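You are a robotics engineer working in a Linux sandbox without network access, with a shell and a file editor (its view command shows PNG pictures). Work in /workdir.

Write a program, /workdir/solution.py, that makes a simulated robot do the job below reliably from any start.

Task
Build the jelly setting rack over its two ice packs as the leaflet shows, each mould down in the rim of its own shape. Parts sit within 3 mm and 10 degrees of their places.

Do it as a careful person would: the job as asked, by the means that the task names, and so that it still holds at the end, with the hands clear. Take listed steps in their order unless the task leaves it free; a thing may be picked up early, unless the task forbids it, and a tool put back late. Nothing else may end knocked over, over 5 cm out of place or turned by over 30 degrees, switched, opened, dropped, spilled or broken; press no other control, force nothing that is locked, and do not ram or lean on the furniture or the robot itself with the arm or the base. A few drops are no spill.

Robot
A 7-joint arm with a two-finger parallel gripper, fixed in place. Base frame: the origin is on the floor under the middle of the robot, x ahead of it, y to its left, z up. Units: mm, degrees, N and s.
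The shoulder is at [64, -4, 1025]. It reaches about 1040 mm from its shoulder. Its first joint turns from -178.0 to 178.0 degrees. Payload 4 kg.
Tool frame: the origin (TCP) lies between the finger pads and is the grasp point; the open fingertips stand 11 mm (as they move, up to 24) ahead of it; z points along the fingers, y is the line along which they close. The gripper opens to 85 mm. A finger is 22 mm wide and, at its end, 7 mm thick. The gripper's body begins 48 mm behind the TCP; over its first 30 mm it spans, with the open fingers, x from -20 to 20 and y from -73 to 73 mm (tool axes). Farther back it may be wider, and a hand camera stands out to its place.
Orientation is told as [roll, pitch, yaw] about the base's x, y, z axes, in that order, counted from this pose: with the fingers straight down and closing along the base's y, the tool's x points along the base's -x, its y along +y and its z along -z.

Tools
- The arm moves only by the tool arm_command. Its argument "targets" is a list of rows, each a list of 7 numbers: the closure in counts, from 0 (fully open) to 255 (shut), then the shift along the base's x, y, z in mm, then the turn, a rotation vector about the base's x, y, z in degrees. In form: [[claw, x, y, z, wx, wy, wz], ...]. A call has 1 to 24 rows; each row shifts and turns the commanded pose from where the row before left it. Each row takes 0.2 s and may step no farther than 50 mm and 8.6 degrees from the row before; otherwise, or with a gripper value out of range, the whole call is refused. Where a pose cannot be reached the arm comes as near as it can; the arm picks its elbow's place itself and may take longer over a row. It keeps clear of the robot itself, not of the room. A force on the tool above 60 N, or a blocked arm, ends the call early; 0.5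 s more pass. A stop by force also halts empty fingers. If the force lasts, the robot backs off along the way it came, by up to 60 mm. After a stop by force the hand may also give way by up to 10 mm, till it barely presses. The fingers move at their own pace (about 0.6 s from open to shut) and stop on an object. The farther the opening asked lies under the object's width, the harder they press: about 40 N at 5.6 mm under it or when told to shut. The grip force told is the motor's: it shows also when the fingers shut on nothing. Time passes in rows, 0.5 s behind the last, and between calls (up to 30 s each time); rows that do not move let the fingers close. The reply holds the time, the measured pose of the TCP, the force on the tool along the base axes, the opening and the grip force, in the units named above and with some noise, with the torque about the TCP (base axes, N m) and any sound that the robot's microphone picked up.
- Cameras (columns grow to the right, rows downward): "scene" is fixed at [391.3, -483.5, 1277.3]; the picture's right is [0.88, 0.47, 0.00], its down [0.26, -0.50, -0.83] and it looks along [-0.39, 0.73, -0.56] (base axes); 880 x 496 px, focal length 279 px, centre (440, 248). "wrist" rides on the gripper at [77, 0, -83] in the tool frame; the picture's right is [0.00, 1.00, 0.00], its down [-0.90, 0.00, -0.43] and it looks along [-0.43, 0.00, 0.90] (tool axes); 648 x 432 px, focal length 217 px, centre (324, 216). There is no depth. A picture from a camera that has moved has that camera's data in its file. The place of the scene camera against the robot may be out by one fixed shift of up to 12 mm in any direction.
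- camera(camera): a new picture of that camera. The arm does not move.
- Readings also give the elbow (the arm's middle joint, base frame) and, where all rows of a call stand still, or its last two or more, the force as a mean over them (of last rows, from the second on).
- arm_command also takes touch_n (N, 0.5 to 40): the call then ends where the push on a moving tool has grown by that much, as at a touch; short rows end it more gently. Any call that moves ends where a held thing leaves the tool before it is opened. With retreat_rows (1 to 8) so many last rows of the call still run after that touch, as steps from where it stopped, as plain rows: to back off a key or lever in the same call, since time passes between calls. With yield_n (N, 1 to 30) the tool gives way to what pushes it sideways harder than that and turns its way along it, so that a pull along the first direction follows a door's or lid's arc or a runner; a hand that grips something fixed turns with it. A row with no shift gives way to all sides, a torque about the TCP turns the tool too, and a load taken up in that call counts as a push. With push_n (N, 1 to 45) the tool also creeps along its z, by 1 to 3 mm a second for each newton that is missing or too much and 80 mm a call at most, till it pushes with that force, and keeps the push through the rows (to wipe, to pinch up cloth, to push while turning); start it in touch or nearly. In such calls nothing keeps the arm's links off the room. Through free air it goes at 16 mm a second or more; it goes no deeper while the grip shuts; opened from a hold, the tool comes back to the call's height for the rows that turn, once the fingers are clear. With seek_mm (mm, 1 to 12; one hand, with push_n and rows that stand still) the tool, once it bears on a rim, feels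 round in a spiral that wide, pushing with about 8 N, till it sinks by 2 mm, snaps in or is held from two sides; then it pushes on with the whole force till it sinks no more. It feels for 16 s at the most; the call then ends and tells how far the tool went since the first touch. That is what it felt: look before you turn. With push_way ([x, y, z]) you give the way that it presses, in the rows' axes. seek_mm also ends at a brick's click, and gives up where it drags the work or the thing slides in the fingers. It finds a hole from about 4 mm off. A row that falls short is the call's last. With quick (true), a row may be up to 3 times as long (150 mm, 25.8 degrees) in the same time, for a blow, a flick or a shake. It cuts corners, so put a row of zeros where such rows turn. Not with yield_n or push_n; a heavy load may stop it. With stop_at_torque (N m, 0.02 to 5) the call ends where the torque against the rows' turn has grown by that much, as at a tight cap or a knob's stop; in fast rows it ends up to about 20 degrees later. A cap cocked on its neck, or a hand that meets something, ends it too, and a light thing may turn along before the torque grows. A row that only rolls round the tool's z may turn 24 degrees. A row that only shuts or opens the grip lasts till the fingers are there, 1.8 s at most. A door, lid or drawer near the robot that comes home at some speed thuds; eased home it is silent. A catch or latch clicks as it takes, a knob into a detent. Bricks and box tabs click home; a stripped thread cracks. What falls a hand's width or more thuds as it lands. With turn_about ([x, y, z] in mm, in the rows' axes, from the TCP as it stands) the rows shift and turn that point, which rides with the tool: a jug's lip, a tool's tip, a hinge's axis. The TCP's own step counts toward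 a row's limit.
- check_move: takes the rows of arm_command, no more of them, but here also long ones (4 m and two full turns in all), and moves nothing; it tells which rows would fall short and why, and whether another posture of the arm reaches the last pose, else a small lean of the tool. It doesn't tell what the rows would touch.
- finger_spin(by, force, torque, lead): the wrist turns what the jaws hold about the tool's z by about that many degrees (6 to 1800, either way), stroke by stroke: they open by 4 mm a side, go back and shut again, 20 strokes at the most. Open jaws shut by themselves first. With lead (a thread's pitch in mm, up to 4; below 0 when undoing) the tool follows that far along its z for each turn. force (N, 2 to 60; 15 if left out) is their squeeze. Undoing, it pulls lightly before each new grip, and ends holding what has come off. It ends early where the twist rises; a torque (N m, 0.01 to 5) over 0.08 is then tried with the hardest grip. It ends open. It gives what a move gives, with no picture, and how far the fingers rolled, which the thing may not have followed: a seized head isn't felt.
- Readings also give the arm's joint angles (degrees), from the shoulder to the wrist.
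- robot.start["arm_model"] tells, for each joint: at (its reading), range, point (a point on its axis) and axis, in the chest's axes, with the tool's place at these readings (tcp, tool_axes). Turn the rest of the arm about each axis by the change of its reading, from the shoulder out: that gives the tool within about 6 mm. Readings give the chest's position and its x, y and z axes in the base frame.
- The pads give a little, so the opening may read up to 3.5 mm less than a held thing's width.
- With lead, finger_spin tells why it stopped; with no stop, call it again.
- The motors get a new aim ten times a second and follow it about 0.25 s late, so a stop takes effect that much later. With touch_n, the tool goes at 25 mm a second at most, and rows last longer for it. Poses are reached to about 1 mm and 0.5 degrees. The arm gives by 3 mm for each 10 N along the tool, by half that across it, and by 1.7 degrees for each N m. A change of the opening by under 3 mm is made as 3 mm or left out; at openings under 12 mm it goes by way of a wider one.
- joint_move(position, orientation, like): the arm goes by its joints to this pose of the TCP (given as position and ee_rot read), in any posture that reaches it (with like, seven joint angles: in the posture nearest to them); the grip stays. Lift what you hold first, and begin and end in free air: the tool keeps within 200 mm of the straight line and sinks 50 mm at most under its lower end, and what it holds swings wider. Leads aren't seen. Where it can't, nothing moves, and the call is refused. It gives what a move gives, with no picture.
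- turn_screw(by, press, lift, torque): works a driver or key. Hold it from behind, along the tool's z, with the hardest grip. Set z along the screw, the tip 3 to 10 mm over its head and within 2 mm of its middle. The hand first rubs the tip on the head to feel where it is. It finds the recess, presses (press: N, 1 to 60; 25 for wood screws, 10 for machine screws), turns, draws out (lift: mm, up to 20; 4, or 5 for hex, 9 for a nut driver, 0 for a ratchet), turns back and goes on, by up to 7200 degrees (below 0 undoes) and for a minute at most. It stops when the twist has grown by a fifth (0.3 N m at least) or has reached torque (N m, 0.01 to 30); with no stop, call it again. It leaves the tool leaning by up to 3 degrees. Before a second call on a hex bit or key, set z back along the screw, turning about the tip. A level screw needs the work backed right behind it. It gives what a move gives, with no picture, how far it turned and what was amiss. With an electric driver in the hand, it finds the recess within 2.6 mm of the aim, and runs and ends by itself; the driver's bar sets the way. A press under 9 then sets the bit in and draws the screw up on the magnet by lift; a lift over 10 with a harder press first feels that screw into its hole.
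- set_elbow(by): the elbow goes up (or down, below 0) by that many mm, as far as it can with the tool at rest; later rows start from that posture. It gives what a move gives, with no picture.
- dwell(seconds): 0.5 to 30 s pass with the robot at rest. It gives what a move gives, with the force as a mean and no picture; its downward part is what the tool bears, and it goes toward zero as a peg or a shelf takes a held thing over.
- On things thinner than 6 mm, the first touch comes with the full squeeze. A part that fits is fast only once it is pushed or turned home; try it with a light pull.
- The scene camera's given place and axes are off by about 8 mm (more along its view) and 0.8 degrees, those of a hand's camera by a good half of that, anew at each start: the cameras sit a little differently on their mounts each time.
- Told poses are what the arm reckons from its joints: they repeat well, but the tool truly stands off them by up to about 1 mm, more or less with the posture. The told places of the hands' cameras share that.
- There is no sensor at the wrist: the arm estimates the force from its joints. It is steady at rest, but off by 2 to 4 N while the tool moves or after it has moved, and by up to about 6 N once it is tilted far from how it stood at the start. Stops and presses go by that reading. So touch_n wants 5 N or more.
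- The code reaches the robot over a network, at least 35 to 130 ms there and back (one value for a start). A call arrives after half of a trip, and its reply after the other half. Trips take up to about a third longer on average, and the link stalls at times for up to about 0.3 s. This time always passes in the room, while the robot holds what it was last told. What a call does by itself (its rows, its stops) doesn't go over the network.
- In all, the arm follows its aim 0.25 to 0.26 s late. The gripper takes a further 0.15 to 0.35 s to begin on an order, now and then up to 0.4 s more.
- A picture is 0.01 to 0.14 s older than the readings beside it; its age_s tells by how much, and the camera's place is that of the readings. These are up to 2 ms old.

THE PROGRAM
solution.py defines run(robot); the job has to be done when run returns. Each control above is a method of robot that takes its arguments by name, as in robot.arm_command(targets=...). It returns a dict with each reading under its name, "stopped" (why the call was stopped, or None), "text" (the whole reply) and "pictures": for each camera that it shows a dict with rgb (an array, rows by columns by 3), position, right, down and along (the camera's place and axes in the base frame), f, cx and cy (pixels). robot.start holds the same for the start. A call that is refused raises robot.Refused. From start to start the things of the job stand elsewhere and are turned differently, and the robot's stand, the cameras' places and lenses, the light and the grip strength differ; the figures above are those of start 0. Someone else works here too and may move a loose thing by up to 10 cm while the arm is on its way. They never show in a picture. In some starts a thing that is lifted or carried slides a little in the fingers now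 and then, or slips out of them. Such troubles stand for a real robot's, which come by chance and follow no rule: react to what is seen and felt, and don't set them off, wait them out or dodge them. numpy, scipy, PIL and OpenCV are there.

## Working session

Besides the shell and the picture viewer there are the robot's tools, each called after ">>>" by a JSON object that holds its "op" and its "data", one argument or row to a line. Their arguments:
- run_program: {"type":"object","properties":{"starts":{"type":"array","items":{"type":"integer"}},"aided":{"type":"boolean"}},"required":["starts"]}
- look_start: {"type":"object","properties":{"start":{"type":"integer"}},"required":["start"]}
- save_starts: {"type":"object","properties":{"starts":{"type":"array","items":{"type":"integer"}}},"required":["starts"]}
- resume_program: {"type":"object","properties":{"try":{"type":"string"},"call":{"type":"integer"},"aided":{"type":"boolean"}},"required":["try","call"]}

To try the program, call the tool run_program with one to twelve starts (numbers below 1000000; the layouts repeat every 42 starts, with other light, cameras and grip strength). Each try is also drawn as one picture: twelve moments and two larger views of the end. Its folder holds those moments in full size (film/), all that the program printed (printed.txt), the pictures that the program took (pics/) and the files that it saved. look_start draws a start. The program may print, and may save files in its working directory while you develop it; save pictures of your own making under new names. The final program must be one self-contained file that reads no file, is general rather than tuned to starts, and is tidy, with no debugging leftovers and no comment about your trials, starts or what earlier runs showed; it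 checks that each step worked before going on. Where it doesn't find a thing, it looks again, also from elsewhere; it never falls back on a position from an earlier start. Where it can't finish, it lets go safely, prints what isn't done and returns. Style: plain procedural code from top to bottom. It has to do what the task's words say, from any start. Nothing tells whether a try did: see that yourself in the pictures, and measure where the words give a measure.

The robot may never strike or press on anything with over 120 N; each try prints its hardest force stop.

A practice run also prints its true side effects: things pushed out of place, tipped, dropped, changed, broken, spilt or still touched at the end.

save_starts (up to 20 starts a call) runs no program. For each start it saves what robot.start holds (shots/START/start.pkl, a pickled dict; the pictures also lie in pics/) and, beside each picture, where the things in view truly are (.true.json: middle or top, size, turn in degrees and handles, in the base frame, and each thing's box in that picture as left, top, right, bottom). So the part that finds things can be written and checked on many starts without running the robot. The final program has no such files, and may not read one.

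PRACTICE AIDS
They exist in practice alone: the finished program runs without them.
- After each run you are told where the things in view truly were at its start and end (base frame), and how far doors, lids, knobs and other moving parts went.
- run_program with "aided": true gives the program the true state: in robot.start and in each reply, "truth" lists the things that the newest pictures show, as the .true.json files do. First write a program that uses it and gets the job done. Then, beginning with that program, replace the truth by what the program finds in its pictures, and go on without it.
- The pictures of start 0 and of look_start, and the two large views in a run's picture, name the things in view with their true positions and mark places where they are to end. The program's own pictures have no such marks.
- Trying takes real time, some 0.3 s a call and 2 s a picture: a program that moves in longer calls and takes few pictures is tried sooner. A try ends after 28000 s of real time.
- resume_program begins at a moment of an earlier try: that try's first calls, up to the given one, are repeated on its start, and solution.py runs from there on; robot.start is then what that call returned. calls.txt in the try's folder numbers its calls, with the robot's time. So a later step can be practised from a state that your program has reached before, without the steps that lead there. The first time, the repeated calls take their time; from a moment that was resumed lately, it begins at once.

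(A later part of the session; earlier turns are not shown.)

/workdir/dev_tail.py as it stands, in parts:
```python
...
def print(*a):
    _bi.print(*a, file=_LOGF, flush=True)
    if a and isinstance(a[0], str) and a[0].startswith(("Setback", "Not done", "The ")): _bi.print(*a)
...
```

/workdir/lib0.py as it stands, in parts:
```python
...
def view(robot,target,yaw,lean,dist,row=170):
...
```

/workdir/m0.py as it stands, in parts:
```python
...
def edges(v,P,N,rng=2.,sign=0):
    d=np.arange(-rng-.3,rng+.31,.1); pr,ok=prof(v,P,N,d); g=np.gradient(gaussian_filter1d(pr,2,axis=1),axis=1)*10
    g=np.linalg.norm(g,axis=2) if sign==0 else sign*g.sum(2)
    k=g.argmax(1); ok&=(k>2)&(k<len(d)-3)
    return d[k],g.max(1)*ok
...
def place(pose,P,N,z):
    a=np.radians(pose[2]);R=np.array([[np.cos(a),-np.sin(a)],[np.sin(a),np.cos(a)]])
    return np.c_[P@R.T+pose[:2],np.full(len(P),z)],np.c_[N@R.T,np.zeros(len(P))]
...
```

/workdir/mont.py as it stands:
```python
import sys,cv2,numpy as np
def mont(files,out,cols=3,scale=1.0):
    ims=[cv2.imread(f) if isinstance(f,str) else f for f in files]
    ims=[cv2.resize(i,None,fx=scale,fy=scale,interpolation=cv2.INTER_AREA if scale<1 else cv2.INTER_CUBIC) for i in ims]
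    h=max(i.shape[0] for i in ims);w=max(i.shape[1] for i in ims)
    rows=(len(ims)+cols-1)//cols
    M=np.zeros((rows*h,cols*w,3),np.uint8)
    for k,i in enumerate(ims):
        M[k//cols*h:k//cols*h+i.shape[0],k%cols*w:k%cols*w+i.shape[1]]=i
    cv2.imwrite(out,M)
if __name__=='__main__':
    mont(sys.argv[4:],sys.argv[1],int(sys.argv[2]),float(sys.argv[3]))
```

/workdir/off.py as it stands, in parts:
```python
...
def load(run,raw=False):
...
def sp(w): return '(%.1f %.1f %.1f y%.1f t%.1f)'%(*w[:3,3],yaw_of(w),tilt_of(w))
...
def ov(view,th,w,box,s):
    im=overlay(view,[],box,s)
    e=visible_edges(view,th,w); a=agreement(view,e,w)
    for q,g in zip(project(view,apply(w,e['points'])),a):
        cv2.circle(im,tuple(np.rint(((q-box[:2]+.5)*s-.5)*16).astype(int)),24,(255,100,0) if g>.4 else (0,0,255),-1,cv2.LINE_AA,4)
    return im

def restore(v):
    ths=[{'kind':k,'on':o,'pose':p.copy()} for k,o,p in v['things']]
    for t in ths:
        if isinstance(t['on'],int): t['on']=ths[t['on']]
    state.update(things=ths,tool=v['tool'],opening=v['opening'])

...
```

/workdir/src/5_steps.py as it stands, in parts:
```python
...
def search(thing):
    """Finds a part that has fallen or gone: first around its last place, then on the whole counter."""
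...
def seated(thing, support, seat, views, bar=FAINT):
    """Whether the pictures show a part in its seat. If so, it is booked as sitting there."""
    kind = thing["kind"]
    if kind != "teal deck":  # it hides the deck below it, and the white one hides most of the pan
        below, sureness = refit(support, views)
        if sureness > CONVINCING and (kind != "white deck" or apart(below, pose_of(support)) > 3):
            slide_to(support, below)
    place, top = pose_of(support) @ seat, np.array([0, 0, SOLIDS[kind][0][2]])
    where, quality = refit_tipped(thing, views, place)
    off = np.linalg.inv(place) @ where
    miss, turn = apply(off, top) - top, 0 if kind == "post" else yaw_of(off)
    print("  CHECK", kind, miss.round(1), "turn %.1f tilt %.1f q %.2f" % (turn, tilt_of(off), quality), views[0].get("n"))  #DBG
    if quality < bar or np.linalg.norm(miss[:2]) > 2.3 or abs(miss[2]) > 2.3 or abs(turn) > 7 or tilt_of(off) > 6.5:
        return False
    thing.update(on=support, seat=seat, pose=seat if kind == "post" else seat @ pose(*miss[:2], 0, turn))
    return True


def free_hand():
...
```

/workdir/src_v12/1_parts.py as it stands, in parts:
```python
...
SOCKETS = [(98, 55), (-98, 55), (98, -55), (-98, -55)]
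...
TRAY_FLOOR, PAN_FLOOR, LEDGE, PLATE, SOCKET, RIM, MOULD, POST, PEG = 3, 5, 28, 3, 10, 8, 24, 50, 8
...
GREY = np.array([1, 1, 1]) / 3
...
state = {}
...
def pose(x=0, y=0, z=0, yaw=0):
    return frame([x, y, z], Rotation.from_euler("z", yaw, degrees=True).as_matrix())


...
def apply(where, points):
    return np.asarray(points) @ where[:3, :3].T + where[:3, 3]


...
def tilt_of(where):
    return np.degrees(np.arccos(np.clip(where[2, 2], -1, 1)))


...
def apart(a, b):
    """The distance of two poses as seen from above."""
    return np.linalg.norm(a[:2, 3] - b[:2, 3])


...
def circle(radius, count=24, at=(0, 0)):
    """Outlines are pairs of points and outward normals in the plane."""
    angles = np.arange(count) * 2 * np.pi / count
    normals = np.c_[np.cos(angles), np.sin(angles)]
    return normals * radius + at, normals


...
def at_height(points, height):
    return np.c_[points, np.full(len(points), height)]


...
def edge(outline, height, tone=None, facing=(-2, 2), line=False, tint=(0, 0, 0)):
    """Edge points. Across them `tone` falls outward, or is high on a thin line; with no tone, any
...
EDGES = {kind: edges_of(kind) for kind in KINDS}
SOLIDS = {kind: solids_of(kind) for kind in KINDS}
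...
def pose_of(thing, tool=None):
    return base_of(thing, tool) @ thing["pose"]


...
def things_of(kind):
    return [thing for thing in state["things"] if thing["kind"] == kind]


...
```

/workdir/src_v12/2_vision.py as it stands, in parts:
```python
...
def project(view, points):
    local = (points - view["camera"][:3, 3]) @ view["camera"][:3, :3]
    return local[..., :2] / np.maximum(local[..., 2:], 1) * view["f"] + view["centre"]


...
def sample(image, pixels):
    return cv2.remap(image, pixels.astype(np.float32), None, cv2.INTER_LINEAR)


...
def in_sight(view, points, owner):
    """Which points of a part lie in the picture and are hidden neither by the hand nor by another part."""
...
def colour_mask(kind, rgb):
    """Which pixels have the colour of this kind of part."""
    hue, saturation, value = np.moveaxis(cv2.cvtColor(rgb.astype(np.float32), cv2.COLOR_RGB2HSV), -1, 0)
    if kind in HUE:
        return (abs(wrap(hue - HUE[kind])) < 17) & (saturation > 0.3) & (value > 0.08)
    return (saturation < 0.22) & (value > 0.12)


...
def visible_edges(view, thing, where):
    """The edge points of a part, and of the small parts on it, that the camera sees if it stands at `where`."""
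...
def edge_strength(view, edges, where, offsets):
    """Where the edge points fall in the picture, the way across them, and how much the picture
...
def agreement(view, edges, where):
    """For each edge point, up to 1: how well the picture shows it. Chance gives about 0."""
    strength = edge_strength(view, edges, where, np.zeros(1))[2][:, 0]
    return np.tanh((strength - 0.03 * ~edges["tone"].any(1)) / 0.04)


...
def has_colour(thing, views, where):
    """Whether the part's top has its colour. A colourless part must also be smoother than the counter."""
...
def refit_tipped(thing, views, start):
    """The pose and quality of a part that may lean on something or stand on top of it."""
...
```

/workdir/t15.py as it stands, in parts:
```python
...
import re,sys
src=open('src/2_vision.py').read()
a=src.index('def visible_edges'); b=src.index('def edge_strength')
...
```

```bash
cd /workdir && grep -n -E "CHECK post|left its|SEARCH|Setback|STEP|plan " runs/041_start81/log.txt | sed -n 20,70p; ls runs | tail -70 | tr '\n' ' '; nproc
```

```text
189:  plan post cost 1.1 width 18.0 slack 14.0
196:  plan post cost 0.9 width 18.0 slack 14.0
211:  CHECK post [-0.4 -0.1 -0.8] turn 0.0 tilt 0.0 q 0.67 48
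212:STEP post (693.3 375.8 778.6 y79.9 t0.0)
213:  plan post cost 0.2 width 18.0 slack 14.0
226:  CHECK post [ 0.6 -0.  -0.2] turn 0.0 tilt 0.0 q 0.56 52
227:STEP post (767.6 163.2 778.6 y79.9 t0.0)
228:  plan post cost 0.1 width 18.0 slack 14.0
240:  CHECK post [ 0.  -0.3  0.3] turn 0.0 tilt 3.0 q 0.57 56
241:STEP post (659.4 182.6 778.6 y79.9 t0.0)
242:  plan post cost 0.1 width 18.0 slack 14.0
254:  CHECK post [ 0.8 -0.1  1.1] turn 0.0 tilt 0.6 q 0.55 60
270:  CHECK post [0.4 0.  0.5] turn 0.0 tilt 0.4 q 0.59 62
274:  CHECK post [ 0.   0.  -0.1] turn 0.0 tilt 2.9 q 0.38 64
275:A post has left its place.
309:  SEARCH lying post (521.2 245.8 840.0 y86.1 t0.0) q 0.57
310:STEP post (659.1 182.5 778.6 y79.8 t0.0)
311:  plan lying post cost 1.3 width 18.0 slack 14.0
347:  SEARCH post (656.5 174.5 780.5 y-0.3 t10.1) q 0.58
348:  plan post cost 0.2 width 18.0 slack 14.0
351:  plan post cost 0.1 width 18.0 slack 14.0
365:  CHECK post [ 0.2 -0.1  0.4] turn 0.0 tilt 0.3 q 0.44 96
369:  CHECK post [0.1 0.1 0.7] turn 0.0 tilt 0.0 q 0.76 98
371:  CHECK post [-0.3  0.1  2.1] turn 0.0 tilt 1.9 q 0.67 98
373:  CHECK post [-0.2 -0.2  0.5] turn 0.0 tilt 0.0 q 0.80 98
374:STEP teal deck (730.5 269.2 828.6 y79.9 t0.0)
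376:  plan teal deck cost 4.6 width 8.0 slack 14.0
391:STEP triangle (766.4 262.0 831.6 y-10.6 t0.0)
392:  plan triangle cost 2.7 width 39.0 slack 14.0
406:STEP triangle (693.4 275.7 831.6 y169.5 t0.0)
407:  plan triangle cost 0.9 width 39.0 slack 14.0
422:STEP hexagon (755.9 205.3 831.6 y-10.5 t0.0)
423:  plan hexagon cost 0.4 width 39.7 slack 14.0
437:STEP hexagon (704.3 333.1 831.6 y169.6 t0.0)
438:  plan hexagon cost 0.3 width 39.7 slack 14.0
452:STEP square (777.2 319.6 831.6 y-100.4 t0.0)
453:  plan square cost 1.0 width 37.8 slack 14.0
466:STEP square (683.1 218.9 831.6 y79.5 t0.0)
467:  plan square cost 0.5 width 37.8 slack 14.0
027_start178 027_start179 027_start180 027_start181 027_start182 027_start183 027_start184 028_start134 028_start170 028_start174 028_start177 028_start180 028_start182 028_start185 028_start186 029_start20 029_start21 029_start22 029_start23 029_start24 029_start25 030_start211 030_start218 030_start228 030_start65 031_start218 031_start219 031_start228 031_start65 032_start107 032_start260 032_start261 032_start270 033_start107 034_start107 034_start149 035_start191 035_start212 035_start215 035_start217 035_start222 035_start303 036_start217 036_start228 037_start259 037_start265 038_start26 038_start27 038_start28 038_start29 038_start30 038_start31 039_start32 039_start33 039_start34 039_start35 039_start36 039_start37 040_start38 040_start39 040_start40 040_start41 041_start68 041_start70 041_start72 041_start74 041_start76 041_start77 041_start80 041_start81 2
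```

```bash
cd /workdir && cat > t37.py <<'E'
from off import *
import os,re,sys
_agree=agreement
def agreement2(view,edges,where):
    a=_agree(view,edges,where)
    px=project(view,apply(where,edges["points"]))
    if 'burnt' not in view:
        view['burnt']=cv2.erode(((view['rgb']/state['balance']).min(2)>0.93).astype(np.float32),np.ones((3,3)))
    b=sample(view['burnt'],px[None])[0]>0.5
    return a,b
runs=[r.split('/')[1] for r in sorted(glob.glob('runs/04[1]_*'))+sorted(glob.glob('runs/03[5-7]_*'))+sorted(glob.glob('runs/02[78]_*')) if os.path.exists(r+'/meta.pkl')]
out=[]
for run in runs[int(sys.argv[1])::2]:
    log=open(f'runs/{run}/log.txt').read()
    try: V=load(run)
    except Exception as e: print(run,'skip'); continue
    ch=[(int(l.split()[-1]),l) for l in log.split('\n') if 'CHECK post' in l]
    seen=set()
    for n,l in ch:
        if n in seen: continue
        seen.add(n); views=V[n:n+2]; restore(V[min(n+2,len(V)-1)])
        white=things_of('white deck')[0]
        for x,y in SOCKETS:
            seat=pose(x,y,SOCKET); place=pose_of(white)@seat
            real=[t for t in things_of('post') if apart(pose_of(t),place)<6 and abs(pose_of(t)[2,3]-place[2,3])<8]
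            th=real[0] if real else {'kind':'post','on':None,'pose':place}
            if sum(in_sight(v,apply(place,EDGES['post']['points']),th).mean() for v in views)<1.2: continue
            w,q=refit_tipped(th,views,place)
            off=np.linalg.inv(place)@w; top=np.array([0,0,50.]); miss=apply(off,top)-top
            ok=np.linalg.norm(miss[:2])<2.3 and abs(miss[2])<2.3 and tilt_of(off)<6.5
            A,B=zip(*[agreement2(v,e,w) for v in views for e in [visible_edges(v,th,w)] if len(e['points'])>=12]); A,B=np.concatenate(A),np.concatenate(B)
            dist=np.mean([apart(v['camera'],place) for v in views])
            out.append((run,n,bool(real),ok,A.sum()/(len(A)+6),(A*~B).sum()/(len(A)+6),(A*~B).sum()/((~B).sum()+6),B.mean(),dist))
pickle.dump(out,open(f'o37_{sys.argv[1]}.pkl','wb'))
E
(OMP_NUM_THREADS=1 timeout 560 python3 t37.py 0 > /dev/null 2>e0.txt & OMP_NUM_THREADS=1 timeout 560 python3 t37.py 1 > /dev/null 2>e1.txt; wait); cat e0.txt e1.txt; python3 - <<'E'
import pickle,numpy as np
np.set_printoptions(precision=2,suppress=True,linewidth=200)
O=pickle.load(open('/workdir/o37_0.pkl','rb'))+pickle.load(open('/workdir/o37_1.pkl','rb'))
R=[o for o in O if o[2]]; E=[o for o in O if not o[2]]
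print(len(R),len(E),'real ok',np.mean([o[3] for o in R]),'empty ok',np.mean([o[3] for o in E]))
for o in sorted(R,key=lambda o:o[4])[:20]: print('real',o[:4],np.array(o[4:]))
for o in sorted([e for e in E if e[3]],key=lambda o:-o[6])[:20]: print('empty',o[:4],np.array(o[4:]))
E
```

```text
361 54 real ok 0.997229916897507 empty ok 0.37037037037037035
real ('041_start81', 64, True, np.True_) [ 0.38  0.52  0.76  0.32 77.42]
real ('041_start81', 96, True, np.True_) [ 0.44  0.58  0.77  0.25 91.87]
real ('041_start72', 56, True, np.True_) [ 0.45  0.53  0.63  0.17 93.47]
real ('041_start81', 56, True, np.False_) [  0.48   0.55   0.63   0.13 189.18]
real ('041_start72', 60, True, np.True_) [ 0.51  0.61  0.75  0.19 94.28]
real ('035_start212', 47, True, np.True_) [ 0.54  0.54  0.54  0.   69.08]
real ('027_start183', 66, True, np.True_) [ 0.54  0.6   0.68  0.11 96.72]
real ('041_start72', 62, True, np.True_) [ 0.55  0.63  0.74  0.16 96.46]
real ('041_start81', 96, True, np.True_) [  0.55   0.65   0.82   0.22 128.56]
real ('027_start179', 65, True, np.True_) [ 0.55  0.62  0.73  0.15 95.33]
real ('027_start177', 47, True, np.True_) [ 0.55  0.55  0.55  0.   57.75]
real ('041_start81', 60, True, np.True_) [ 0.55  0.64  0.76  0.16 93.54]
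real ('041_start81', 52, True, np.True_) [ 0.56  0.65  0.79  0.19 76.86]
real ('027_start184', 66, True, np.True_) [ 0.57  0.58  0.59  0.02 94.7 ]
real ('041_start81', 56, True, np.True_) [ 0.57  0.67  0.81  0.18 79.52]
real ('041_start72', 48, True, np.True_) [ 0.59  0.6   0.62  0.03 78.73]
real ('035_start217', 84, True, np.True_) [  0.59   0.62   0.69   0.1  111.35]
real ('041_start81', 98, True, np.True_) [ 0.59  0.65  0.74  0.12 96.58]
real ('041_start81', 62, True, np.True_) [ 0.59  0.63  0.69  0.09 96.53]
real ('041_start72', 52, True, np.True_) [ 0.6   0.63  0.68  0.07 90.78]
empty ('028_start185', 56, False, np.True_) [  0.62   0.62   0.62   0.   148.88]
empty ('035_start215', 51, False, np.True_) [  0.56   0.56   0.56   0.   139.08]
empty ('027_start182', 55, False, np.True_) [  0.54   0.54   0.55   0.01 149.07]
empty ('027_start181', 53, False, np.True_) [  0.54   0.54   0.54   0.   177.76]
empty ('036_start228', 51, False, np.True_) [  0.53   0.53   0.53   0.   189.39]
empty ('027_start179', 53, False, np.True_) [  0.51   0.51   0.51   0.   161.69]
empty ('027_start183', 54, False, np.True_) [  0.5   0.5   0.5   0.  142.6]
empty ('037_start259', 51, False, np.True_) [  0.44   0.44   0.44   0.   197.08]
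empty ('035_start303', 51, False, np.True_) [  0.38   0.4    0.41   0.03 189.23]
empty ('027_start184', 48, False, np.True_) [  0.4    0.4    0.4    0.   131.62]
empty ('027_start181', 61, False, np.True_) [  0.29   0.29   0.29   0.   176.42]
empty ('027_start178', 51, False, np.True_) [  0.26   0.26   0.26   0.   204.03]
empty ('041_start72', 48, False, np.True_) [  0.2    0.21   0.22   0.03 167.56]
empty ('027_start179', 61, False, np.True_) [  0.12   0.15   0.16   0.06 173.07]
empty ('041_start70', 55, False, np.True_) [  0.12   0.12   0.13   0.01 274.79]
empty ('035_start222', 56, False, np.True_) [  0.11   0.11   0.11   0.   177.35]
empty ('028_start174', 55, False, np.True_) [  0.11   0.11   0.11   0.   272.7 ]
empty ('041_start74', 47, False, np.True_) [  0.09   0.09   0.09   0.   177.46]
empty ('041_start70', 47, False, np.True_) [ -0.01   0.     0.     0.03 265.6 ]
empty ('041_start68', 55, False, np.True_) [ -0.01  -0.01  -0.01   0.   272.14]
```

```bash
cd /workdir && python3 - <<'E'
p='src/2_vision.py'; s=open(p).read()
old='''    """For each edge point, up to 1: how well the picture shows it. Chance gives about 0."""
    strength = edge_strength(view, edges, where, np.zeros(1))[2][:, 0]
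    return np.tanh((strength - 0.03 * ~edges["tone"].any(1)) / 0.04)
'''
new='''    """For each edge point, up to 1: how well the picture shows it. Chance gives about 0, and so does glare."""
    pixels, _, strength = edge_strength(view, edges, where, np.zeros(1))
    glare = (sample(view["rgb"], pixels[None])[0] > 0.95 * state["balance"]).all(1)
    return np.tanh((strength[:, 0] - 0.03 * ~(edges["tone"].any(1) | glare)) / 0.04)
'''
assert old in s; s=s.replace(old,new); open(p,'w').write(s)
E
cp o37_0.pkl o37_0_old.pkl; cp o37_1.pkl o37_1_old.pkl
(OMP_NUM_THREADS=1 timeout 560 python3 t37.py 0 > /dev/null 2>e0.txt & OMP_NUM_THREADS=1 timeout 560 python3 t37.py 1 > /dev/null 2>e1.txt; wait); cat e0.txt e1.txt; python3 - <<'E'
import pickle,numpy as np
np.set_printoptions(precision=2,suppress=True,linewidth=200)
O=pickle.load(open('/workdir/o37_0.pkl','rb'))+pickle.load(open('/workdir/o37_1.pkl','rb'))
R=[o for o in O if o[2]]; E=[o for o in O if not o[2]]
print(len(R),len(E),'real ok',np.mean([o[3] for o in R]),'empty ok',np.mean([o[3] for o in E]))
for o in sorted(R,key=lambda o:o[4])[:12]: print('real',o[:4],np.array(o[4:]))
for o in sorted([e for e in E if e[3]],key=lambda o:-o[4])[:14]: print('empty',o[:4],np.array(o[4:]))
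E
```

```text
361 54 real ok 1.0 empty ok 0.4074074074074074
real ('035_start212', 47, True, np.True_) [ 0.54  0.54  0.54  0.   69.08]
real ('027_start177', 47, True, np.True_) [ 0.56  0.56  0.56  0.   57.75]
real ('027_start184', 66, True, np.True_) [ 0.57  0.58  0.59  0.02 94.7 ]
real ('028_start177', 47, True, np.True_) [ 0.6   0.6   0.6   0.   57.13]
real ('035_start222', 48, True, np.True_) [ 0.61  0.61  0.61  0.   81.65]
real ('027_start183', 66, True, np.True_) [ 0.62  0.61  0.68  0.11 96.72]
real ('041_start72', 56, True, np.True_) [ 0.62  0.59  0.71  0.17 93.47]
real ('041_start72', 48, True, np.True_) [ 0.62  0.62  0.64  0.03 78.73]
real ('027_start179', 53, True, np.True_) [ 0.63  0.63  0.64  0.02 73.19]
real ('041_start81', 64, True, np.True_) [ 0.63  0.58  0.84  0.32 77.42]
real ('041_start77', 51, True, np.True_) [ 0.64  0.64  0.64  0.   73.09]
real ('041_start77', 47, True, np.True_) [ 0.64  0.64  0.64  0.   65.22]
empty ('028_start185', 56, False, np.True_) [  0.62   0.62   0.62   0.   148.88]
empty ('035_start215', 51, False, np.True_) [  0.56   0.56   0.56   0.   139.08]
empty ('027_start182', 55, False, np.True_) [  0.56   0.56   0.56   0.01 149.07]
empty ('027_start181', 53, False, np.True_) [  0.54   0.54   0.54   0.   177.76]
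empty ('036_start228', 51, False, np.True_) [  0.53   0.53   0.53   0.   189.39]
empty ('035_start191', 51, False, np.True_) [  0.53   0.52   0.53   0.02 192.  ]
empty ('027_start179', 53, False, np.True_) [  0.51   0.51   0.51   0.   161.69]
empty ('027_start183', 54, False, np.True_) [  0.5   0.5   0.5   0.  142.6]
empty ('037_start259', 51, False, np.True_) [  0.44   0.44   0.44   0.   197.08]
empty ('035_start303', 51, False, np.True_) [  0.41   0.4    0.42   0.03 189.23]
empty ('027_start184', 48, False, np.True_) [  0.4    0.4    0.4    0.   131.62]
empty ('041_start77', 47, False, np.True_) [  0.34   0.34   0.34   0.01 167.24]
empty ('027_start181', 61, False, np.True_) [  0.29   0.29   0.29   0.   176.42]
empty ('027_start178', 51, False, np.True_) [  0.26   0.26   0.26   0.   204.03]
```

```bash
cd /workdir && cat > t38.py <<'E'
from off import *
ims=[]
for run,n in (('028_start185',56),('035_start215',51),('027_start182',55)):
    V=load(run); views=V[n:n+2]; restore(V[n+2]); white=things_of('white deck')[0]
    for x,y in SOCKETS:
        place=pose_of(white)@pose(x,y,SOCKET)
        if any(apart(pose_of(t),place)<6 for t in things_of('post')): continue
        th={'kind':'post','on':None,'pose':place}
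        if sum(in_sight(v,apply(place,EDGES['post']['points']),th).mean() for v in views)<1.2: continue
        w,q=refit_tipped(th,views,place); print(run,q,sp(w))
        if q>.5:
            for v in views:
                c=project(v,apply(place,[0,0,25])); x0,y0=int(np.clip(c[0]-50,0,548)),int(np.clip(c[1]-50,0,332))
                ims.append(ov(v,th,w,np.array([x0,y0,x0+100,y0+100]),4))
cv2.imwrite('view/a.png',np.vstack([np.hstack(ims[0::2]),np.hstack(ims[1::2])]))
E
python3 t38.py
```

```text
028_start185 0.620726985704442 (511.4 247.4 776.7 y89.7 t4.1)
035_start215 0.5646212802060365 (629.3 198.2 776.5 y88.2 t4.4)
027_start182 0.5539482280023553 (543.6 160.3 777.1 y71.2 t5.6)
```

View /workdir/view/a.png

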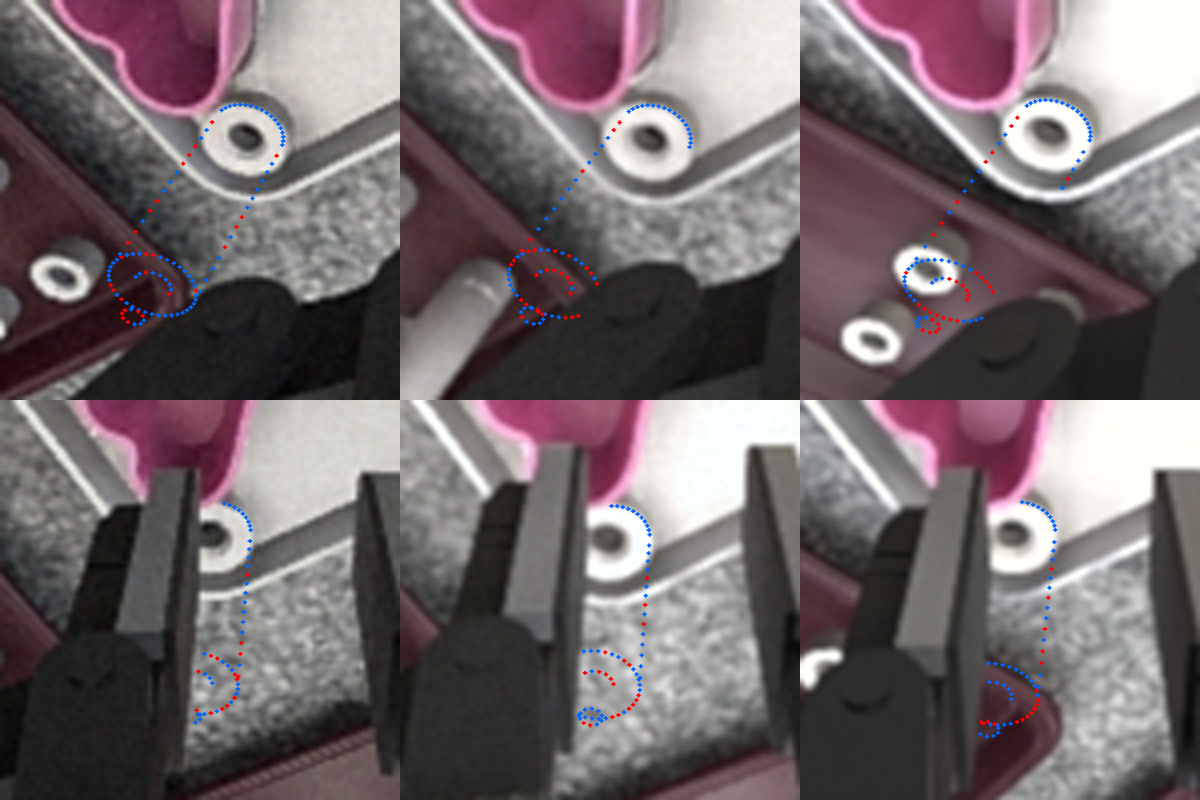

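```bash
cd /workdir && cat > t39.py <<'E'
from off import *
import os,re,sys
HOLE=edge(circle(4.5,14),-1,-GREY)
runs=[r.split('/')[1] for r in sorted(glob.glob('runs/04[1]_*'))+sorted(glob.glob('runs/03[5-7]_*'))+sorted(glob.glob('runs/02[78]_*')) if os.path.exists(r+'/meta.pkl')]
out=[]
for run in runs[int(sys.argv[1])::2]:
    log=open(f'runs/{run}/log.txt').read()
    try: V=load(run)
    except Exception as e: print(run,'skip'); continue
    ch=[(int(l.split()[-1]),l) for l in log.split('\n') if 'CHECK post' in l]
    seen=set()
    for n,l in ch:
        if n in seen: continue
        seen.add(n); views=V[n:n+2]; restore(V[min(n+2,len(V)-1)])
        white=things_of('white deck')[0]
        for x,y in SOCKETS:
            seat=pose(x,y,SOCKET); place=pose_of(white)@seat
            real=[t for t in things_of('post') if apart(pose_of(t),place)<6 and abs(pose_of(t)[2,3]-place[2,3])<8]
            th=real[0] if real else {'kind':'post','on':None,'pose':place}
            if sum(in_sight(v,apply(place,EDGES['post']['points']),th).mean() for v in views)<0.7: continue
            H=[agreement(v,HOLE,place)[in_sight(v,apply(place,HOLE['points']),th)] for v in views]
            h=np.concatenate([np.zeros(6)]+H).mean()
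            out.append((run,n,bool(real),bool(has_colour(th,views,place)),h,len(np.concatenate(H)),np.mean([apart(v['camera'],place) for v in views])))
pickle.dump(out,open(f'o39_{sys.argv[1]}.pkl','wb'))
E
(OMP_NUM_THREADS=1 timeout 560 python3 t39.py 0 > /dev/null 2>e0.txt & OMP_NUM_THREADS=1 timeout 560 python3 t39.py 1 > /dev/null 2>e1.txt; wait); cat e0.txt e1.txt; python3 - <<'E'
import pickle,numpy as np
np.set_printoptions(precision=2,suppress=True,linewidth=200)
O=pickle.load(open('/workdir/o39_0.pkl','rb'))+pickle.load(open('/workdir/o39_1.pkl','rb'))
R=[o for o in O if o[2]]; E=[o for o in O if not o[2]]
print(len(R),len(E),'real colour',np.mean([o[3] for o in R]),'empty colour',np.mean([o[3] for o in E]))
print('real',np.percentile([o[4] for o in R],[0,10,50,90,99,100])); print('empty',np.percentile([o[4] for o in E if o[5]>10],[0,1,10,50,90,99,100]))
for o in sorted(R,key=lambda o:-o[4])[:8]: print('real',o[:4],np.array(o[4:]))
for o in sorted([e for e in E if e[5]>10],key=lambda o:o[4])[:14]: print('empty',o[:4],np.array(o[4:]))
E
```

```text
463 99 real colour 1.0 empty colour 0.050505050505050504
real [-0.33 -0.19  0.01  0.21  0.42  0.53]
empty [0.31 0.46 0.7  0.76 0.81 0.82 0.82]
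real ('027_start184', 66, True, True) [  0.53  11.   192.3 ]
real ('028_start134', 57, True, True) [  0.47  16.   159.46]
real ('035_start222', 56, True, True) [  0.46  17.   158.37]
real ('035_start215', 55, True, True) [  0.43   9.   201.35]
real ('037_start265', 66, True, True) [  0.42  14.   190.33]
real ('036_start228', 63, True, True) [  0.42  14.   183.5 ]
real ('041_start74', 55, True, True) [  0.41  11.   162.99]
real ('027_start181', 61, True, True) [  0.4   16.   162.95]
empty ('028_start186', 47, False, True) [  0.31  12.   162.97]
empty ('041_start72', 52, False, False) [  0.65  11.   161.2 ]
empty ('041_start77', 51, False, False) [  0.7   14.   171.91]
empty ('041_start74', 51, False, False) [  0.7   14.   198.48]
empty ('027_start181', 57, False, False) [  0.7   14.   195.98]
empty ('027_start177', 51, False, False) [  0.7   14.   178.41]
empty ('041_start72', 56, False, False) [  0.7   14.   194.48]
empty ('035_start222', 52, False, False) [  0.7   14.   201.62]
empty ('041_start72', 48, False, False) [  0.7   14.   177.57]
empty ('041_start74', 47, False, True) [  0.7   14.   192.05]
empty ('028_start185', 47, False, False) [  0.7   14.   192.29]
empty ('027_start181', 53, False, False) [  0.7   14.   196.88]
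empty ('027_start178', 47, False, False) [  0.7  14.  196.3]
empty ('035_start215', 47, False, False) [  0.71  15.   114.28]
```

```bash
cd /workdir && cat > t40.py <<'E'
from off import *
import os,re,sys
runs=[r.split('/')[1] for r in sorted(glob.glob('runs/04[1]_*'))+sorted(glob.glob('runs/03[0-7]_*'))+sorted(glob.glob('runs/02[5-8]_*')) if os.path.exists(r+'/meta.pkl')]
out=[]
def detail(thing, views, where):
    kind = thing["kind"]
    outline, _, top = SOLIDS[kind][0]
    points = apply(where, at_height(0.7 * outline, top))
    colours = np.vstack([sample(view["rgb"], project(view, points)[None])[0][in_sight(view, points, thing)] for view in views])
    if len(colours)<6: return len(colours),0,9
    grey = colours.mean(1)
    return len(colours),colour_mask(kind, colours[None]).mean(),np.median(abs(np.diff(grey)) / (grey[1:] + 0.05))
for run in runs[int(sys.argv[1])::2]:
    log=open(f'runs/{run}/log.txt').read()
    try: V=load(run)
    except Exception as e: print(run,'skip'); continue
    ns=sorted({int(l.split()[-1]) for l in log.split('\n') if 'CHECK' in l})
    for n in ns:
        kinds={re.search(r'CHECK (.*?) \[',l).group(1) for l in log.split('\n') if 'CHECK' in l and int(l.split()[-1])==n}
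        if n+2>=len(V): restore(V[-1])
        else: restore(V[n+2])
        views=V[n:n+2]; before=V[n-1]['things']
        heldix=[i for i,t in enumerate(before) if t[1]=='hand']
        for i,th in enumerate(state['things']):
            if th['kind'] in kinds and isinstance(th['on'],dict) and (not heldix or i in heldix):
                out.append((run,n,th['kind'],bool(has_colour(th,views,pose_of(th))),*detail(th,views,pose_of(th))))
pickle.dump(out,open(f'o40_{sys.argv[1]}.pkl','wb'))
E
(OMP_NUM_THREADS=1 timeout 560 python3 t40.py 0 > /dev/null 2>e0.txt & OMP_NUM_THREADS=1 timeout 560 python3 t40.py 1 > /dev/null 2>e1.txt; wait); cat e0.txt e1.txt; python3 - <<'E'
import pickle,numpy as np
np.set_printoptions(precision=3,suppress=True,linewidth=200)
O=pickle.load(open('/workdir/o40_0.pkl','rb'))+pickle.load(open('/workdir/o40_1.pkl','rb'))
for k in sorted({o[2] for o in O}):
    A=[o for o in O if o[2]==k]; a=np.array([o[4:] for o in A])
    print(k,len(A),'pass',sum(o[3] for o in A),'n',a[:,0].min(),'colour',np.percentile(a[:,1],[0,1,10]),'rough',np.percentile(a[:,2],[90,99,100]))
for o in O:
    if not o[3]: print(o)
E
```

```text
heart 223 pass 223 n 60.0 colour [0.95  0.958 1.   ] rough [0.033 0.039 0.044]
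hexagon 212 pass 212 n 120.0 colour [1. 1. 1.] rough [0.028 0.034 0.042]
leaf 226 pass 226 n 60.0 colour [0.65  0.769 0.867] rough [0.031 0.038 0.041]
pack 114 pass 114 n 103.0 colour [0.767 0.833 1.   ] rough [0.012 0.016 0.017]
post 568 pass 525 n 0.0 colour [0. 0. 1.] rough [0.024 9.    9.   ]
square 212 pass 212 n 74.0 colour [0.838 0.875 0.958] rough [0.025 0.031 0.032]
star 223 pass 223 n 120.0 colour [0.883 0.894 1.   ] rough [0.037 0.042 0.045]
teal deck 53 pass 53 n 179.0 colour [0.796 0.807 0.856] rough [0.046 0.049 0.051]
triangle 212 pass 212 n 113.0 colour [0.817 0.859 0.884] rough [0.03  0.037 0.041]
white deck 79 pass 79 n 230.0 colour [0.989 0.991 0.996] rough [0.038 0.041 0.042]
('041_start72', 62, 'post', False, 0, 0, 9)
('041_start72', 64, 'post', False, 0, 0, 9)
('041_start72', 64, 'post', False, 0, 0, 9)
('041_start80', 62, 'post', False, 0, 0, 9)
('030_start211', 62, 'post', False, 0, 0, 9)
('030_start228', 61, 'post', False, 0, 0, 9)
('031_start228', 61, 'post', False, 0, 0, 9)
('035_start215', 61, 'post', False, 0, 0, 9)
('035_start222', 62, 'post', False, 0, 0, 9)
('025_start144', 61, 'post', False, 0, 0, 9)
('025_start144', 63, 'post', False, 0, 0, 9)
('025_start144', 63, 'post', False, 0, 0, 9)
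('025_start171', 61, 'post', False, 0, 0, 9)
('025_start173', 62, 'post', False, 0, 0, 9)
('027_start177', 63, 'post', False, 0, 0, 9)
('027_start181', 70, 'post', False, 0, 0, 9)
('027_start183', 68, 'post', False, 0, 0, 9)
('028_start174', 61, 'post', False, 0, 0, 9)
('028_start180', 62, 'post', False, 0, 0, 9)
('028_start185', 62, 'post', False, 0, 0, 9)
('041_start70', 63, 'post', False, 0, 0, 9)
('041_start77', 63, 'post', False, 0, 0, 9)
('041_start81', 62, 'post', False, 0, 0, 9)
('041_start81', 64, 'post', False, 0, 0, 9)
('041_start81', 64, 'post', False, 0, 0, 9)
('041_start81', 98, 'post', False, 0, 0, 9)
('030_start218', 78, 'post', False, 0, 0, 9)
('032_start270', 61, 'post', False, 5, 0, 9)
('032_start270', 63, 'post', False, 0, 0, 9)
('032_start270', 63, 'post', False, 0, 0, 9)
('035_start212', 61, 'post', False, 0, 0, 9)
('035_start217', 92, 'post', False, 0, 0, 9)
('035_start217', 92, 'post', False, 0, 0, 9)
('036_start228', 61, 'post', False, 0, 0, 9)
('025_start172', 61, 'post', False, 0, 0, 9)
('025_start174', 61, 'post', False, 0, 0, 9)
('027_start178', 61, 'post', False, 0, 0, 9)
('027_start180', 64, 'post', False, 0, 0, 9)
('027_start182', 61, 'post', False, 0, 0, 9)
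('027_start184', 66, 'post', False, 0, 0, 9)
('028_start177', 61, 'post', False, 0, 0, 9)
('028_start182', 61, 'post', False, 0, 0, 9)
('028_start186', 61, 'post', False, 0, 0, 9)
```

```bash
cd /workdir && python3 - <<'E'
import pickle,numpy as np
np.set_printoptions(precision=3,suppress=True,linewidth=200)
O=pickle.load(open('/workdir/o40_0.pkl','rb'))+pickle.load(open('/workdir/o40_1.pkl','rb'))
A=[o for o in O if o[2]=='post' and o[4]>=6]; a=np.array([o[4:] for o in A])
print(len(A),np.percentile(a[:,1],[0,1,10]),np.percentile(a[:,2],[50,90,99,100]))
for o in sorted(A,key=lambda o:-o[6])[:6]: print(o)
for o in sorted(A,key=lambda o:o[5])[:4]: print(o)
E
```

```text
525 [1. 1. 1.] [0.013 0.02  0.027 0.04 ]
('035_start215', 63, 'post', True, 18, np.float64(1.0), np.float32(0.039709978))
('030_start65', 59, 'post', True, 48, np.float64(1.0), np.float32(0.035630703))
('031_start65', 59, 'post', True, 48, np.float64(1.0), np.float32(0.033352256))
('025_start173', 64, 'post', True, 14, np.float64(1.0), np.float32(0.03306633))
('035_start212', 63, 'post', True, 6, np.float64(1.0), np.float32(0.029185293))
('028_start185', 56, 'post', True, 48, np.float64(1.0), np.float32(0.026731057))
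('041_start68', 47, 'post', True, 48, np.float64(1.0), np.float32(0.0075351438))
('041_start68', 51, 'post', True, 48, np.float64(1.0), np.float32(0.006381764))
('041_start68', 55, 'post', True, 48, np.float64(1.0), np.float32(0.010138383))
('041_start68', 59, 'post', True, 48, np.float64(1.0), np.float32(0.010730209))
```

```bash
cd /workdir && python3 - <<'E'
p='src/5_steps.py'; s=open(p).read()
old='''or abs(turn) > 7 or tilt_of(off) > 6.5:
        return False
'''
new='''or abs(turn) > 7 or tilt_of(off) > 6.5:
        return False
    if kind == "post" and not has_colour(thing, views, where):  # an empty socket shares some of a post's edges
        print("    NO COLOUR")  #DBG
        return False
'''
assert old in s; s=s.replace(old,new); open(p,'w').write(s)
E
./build.sh dev
```

```text
1515 solution.py
```

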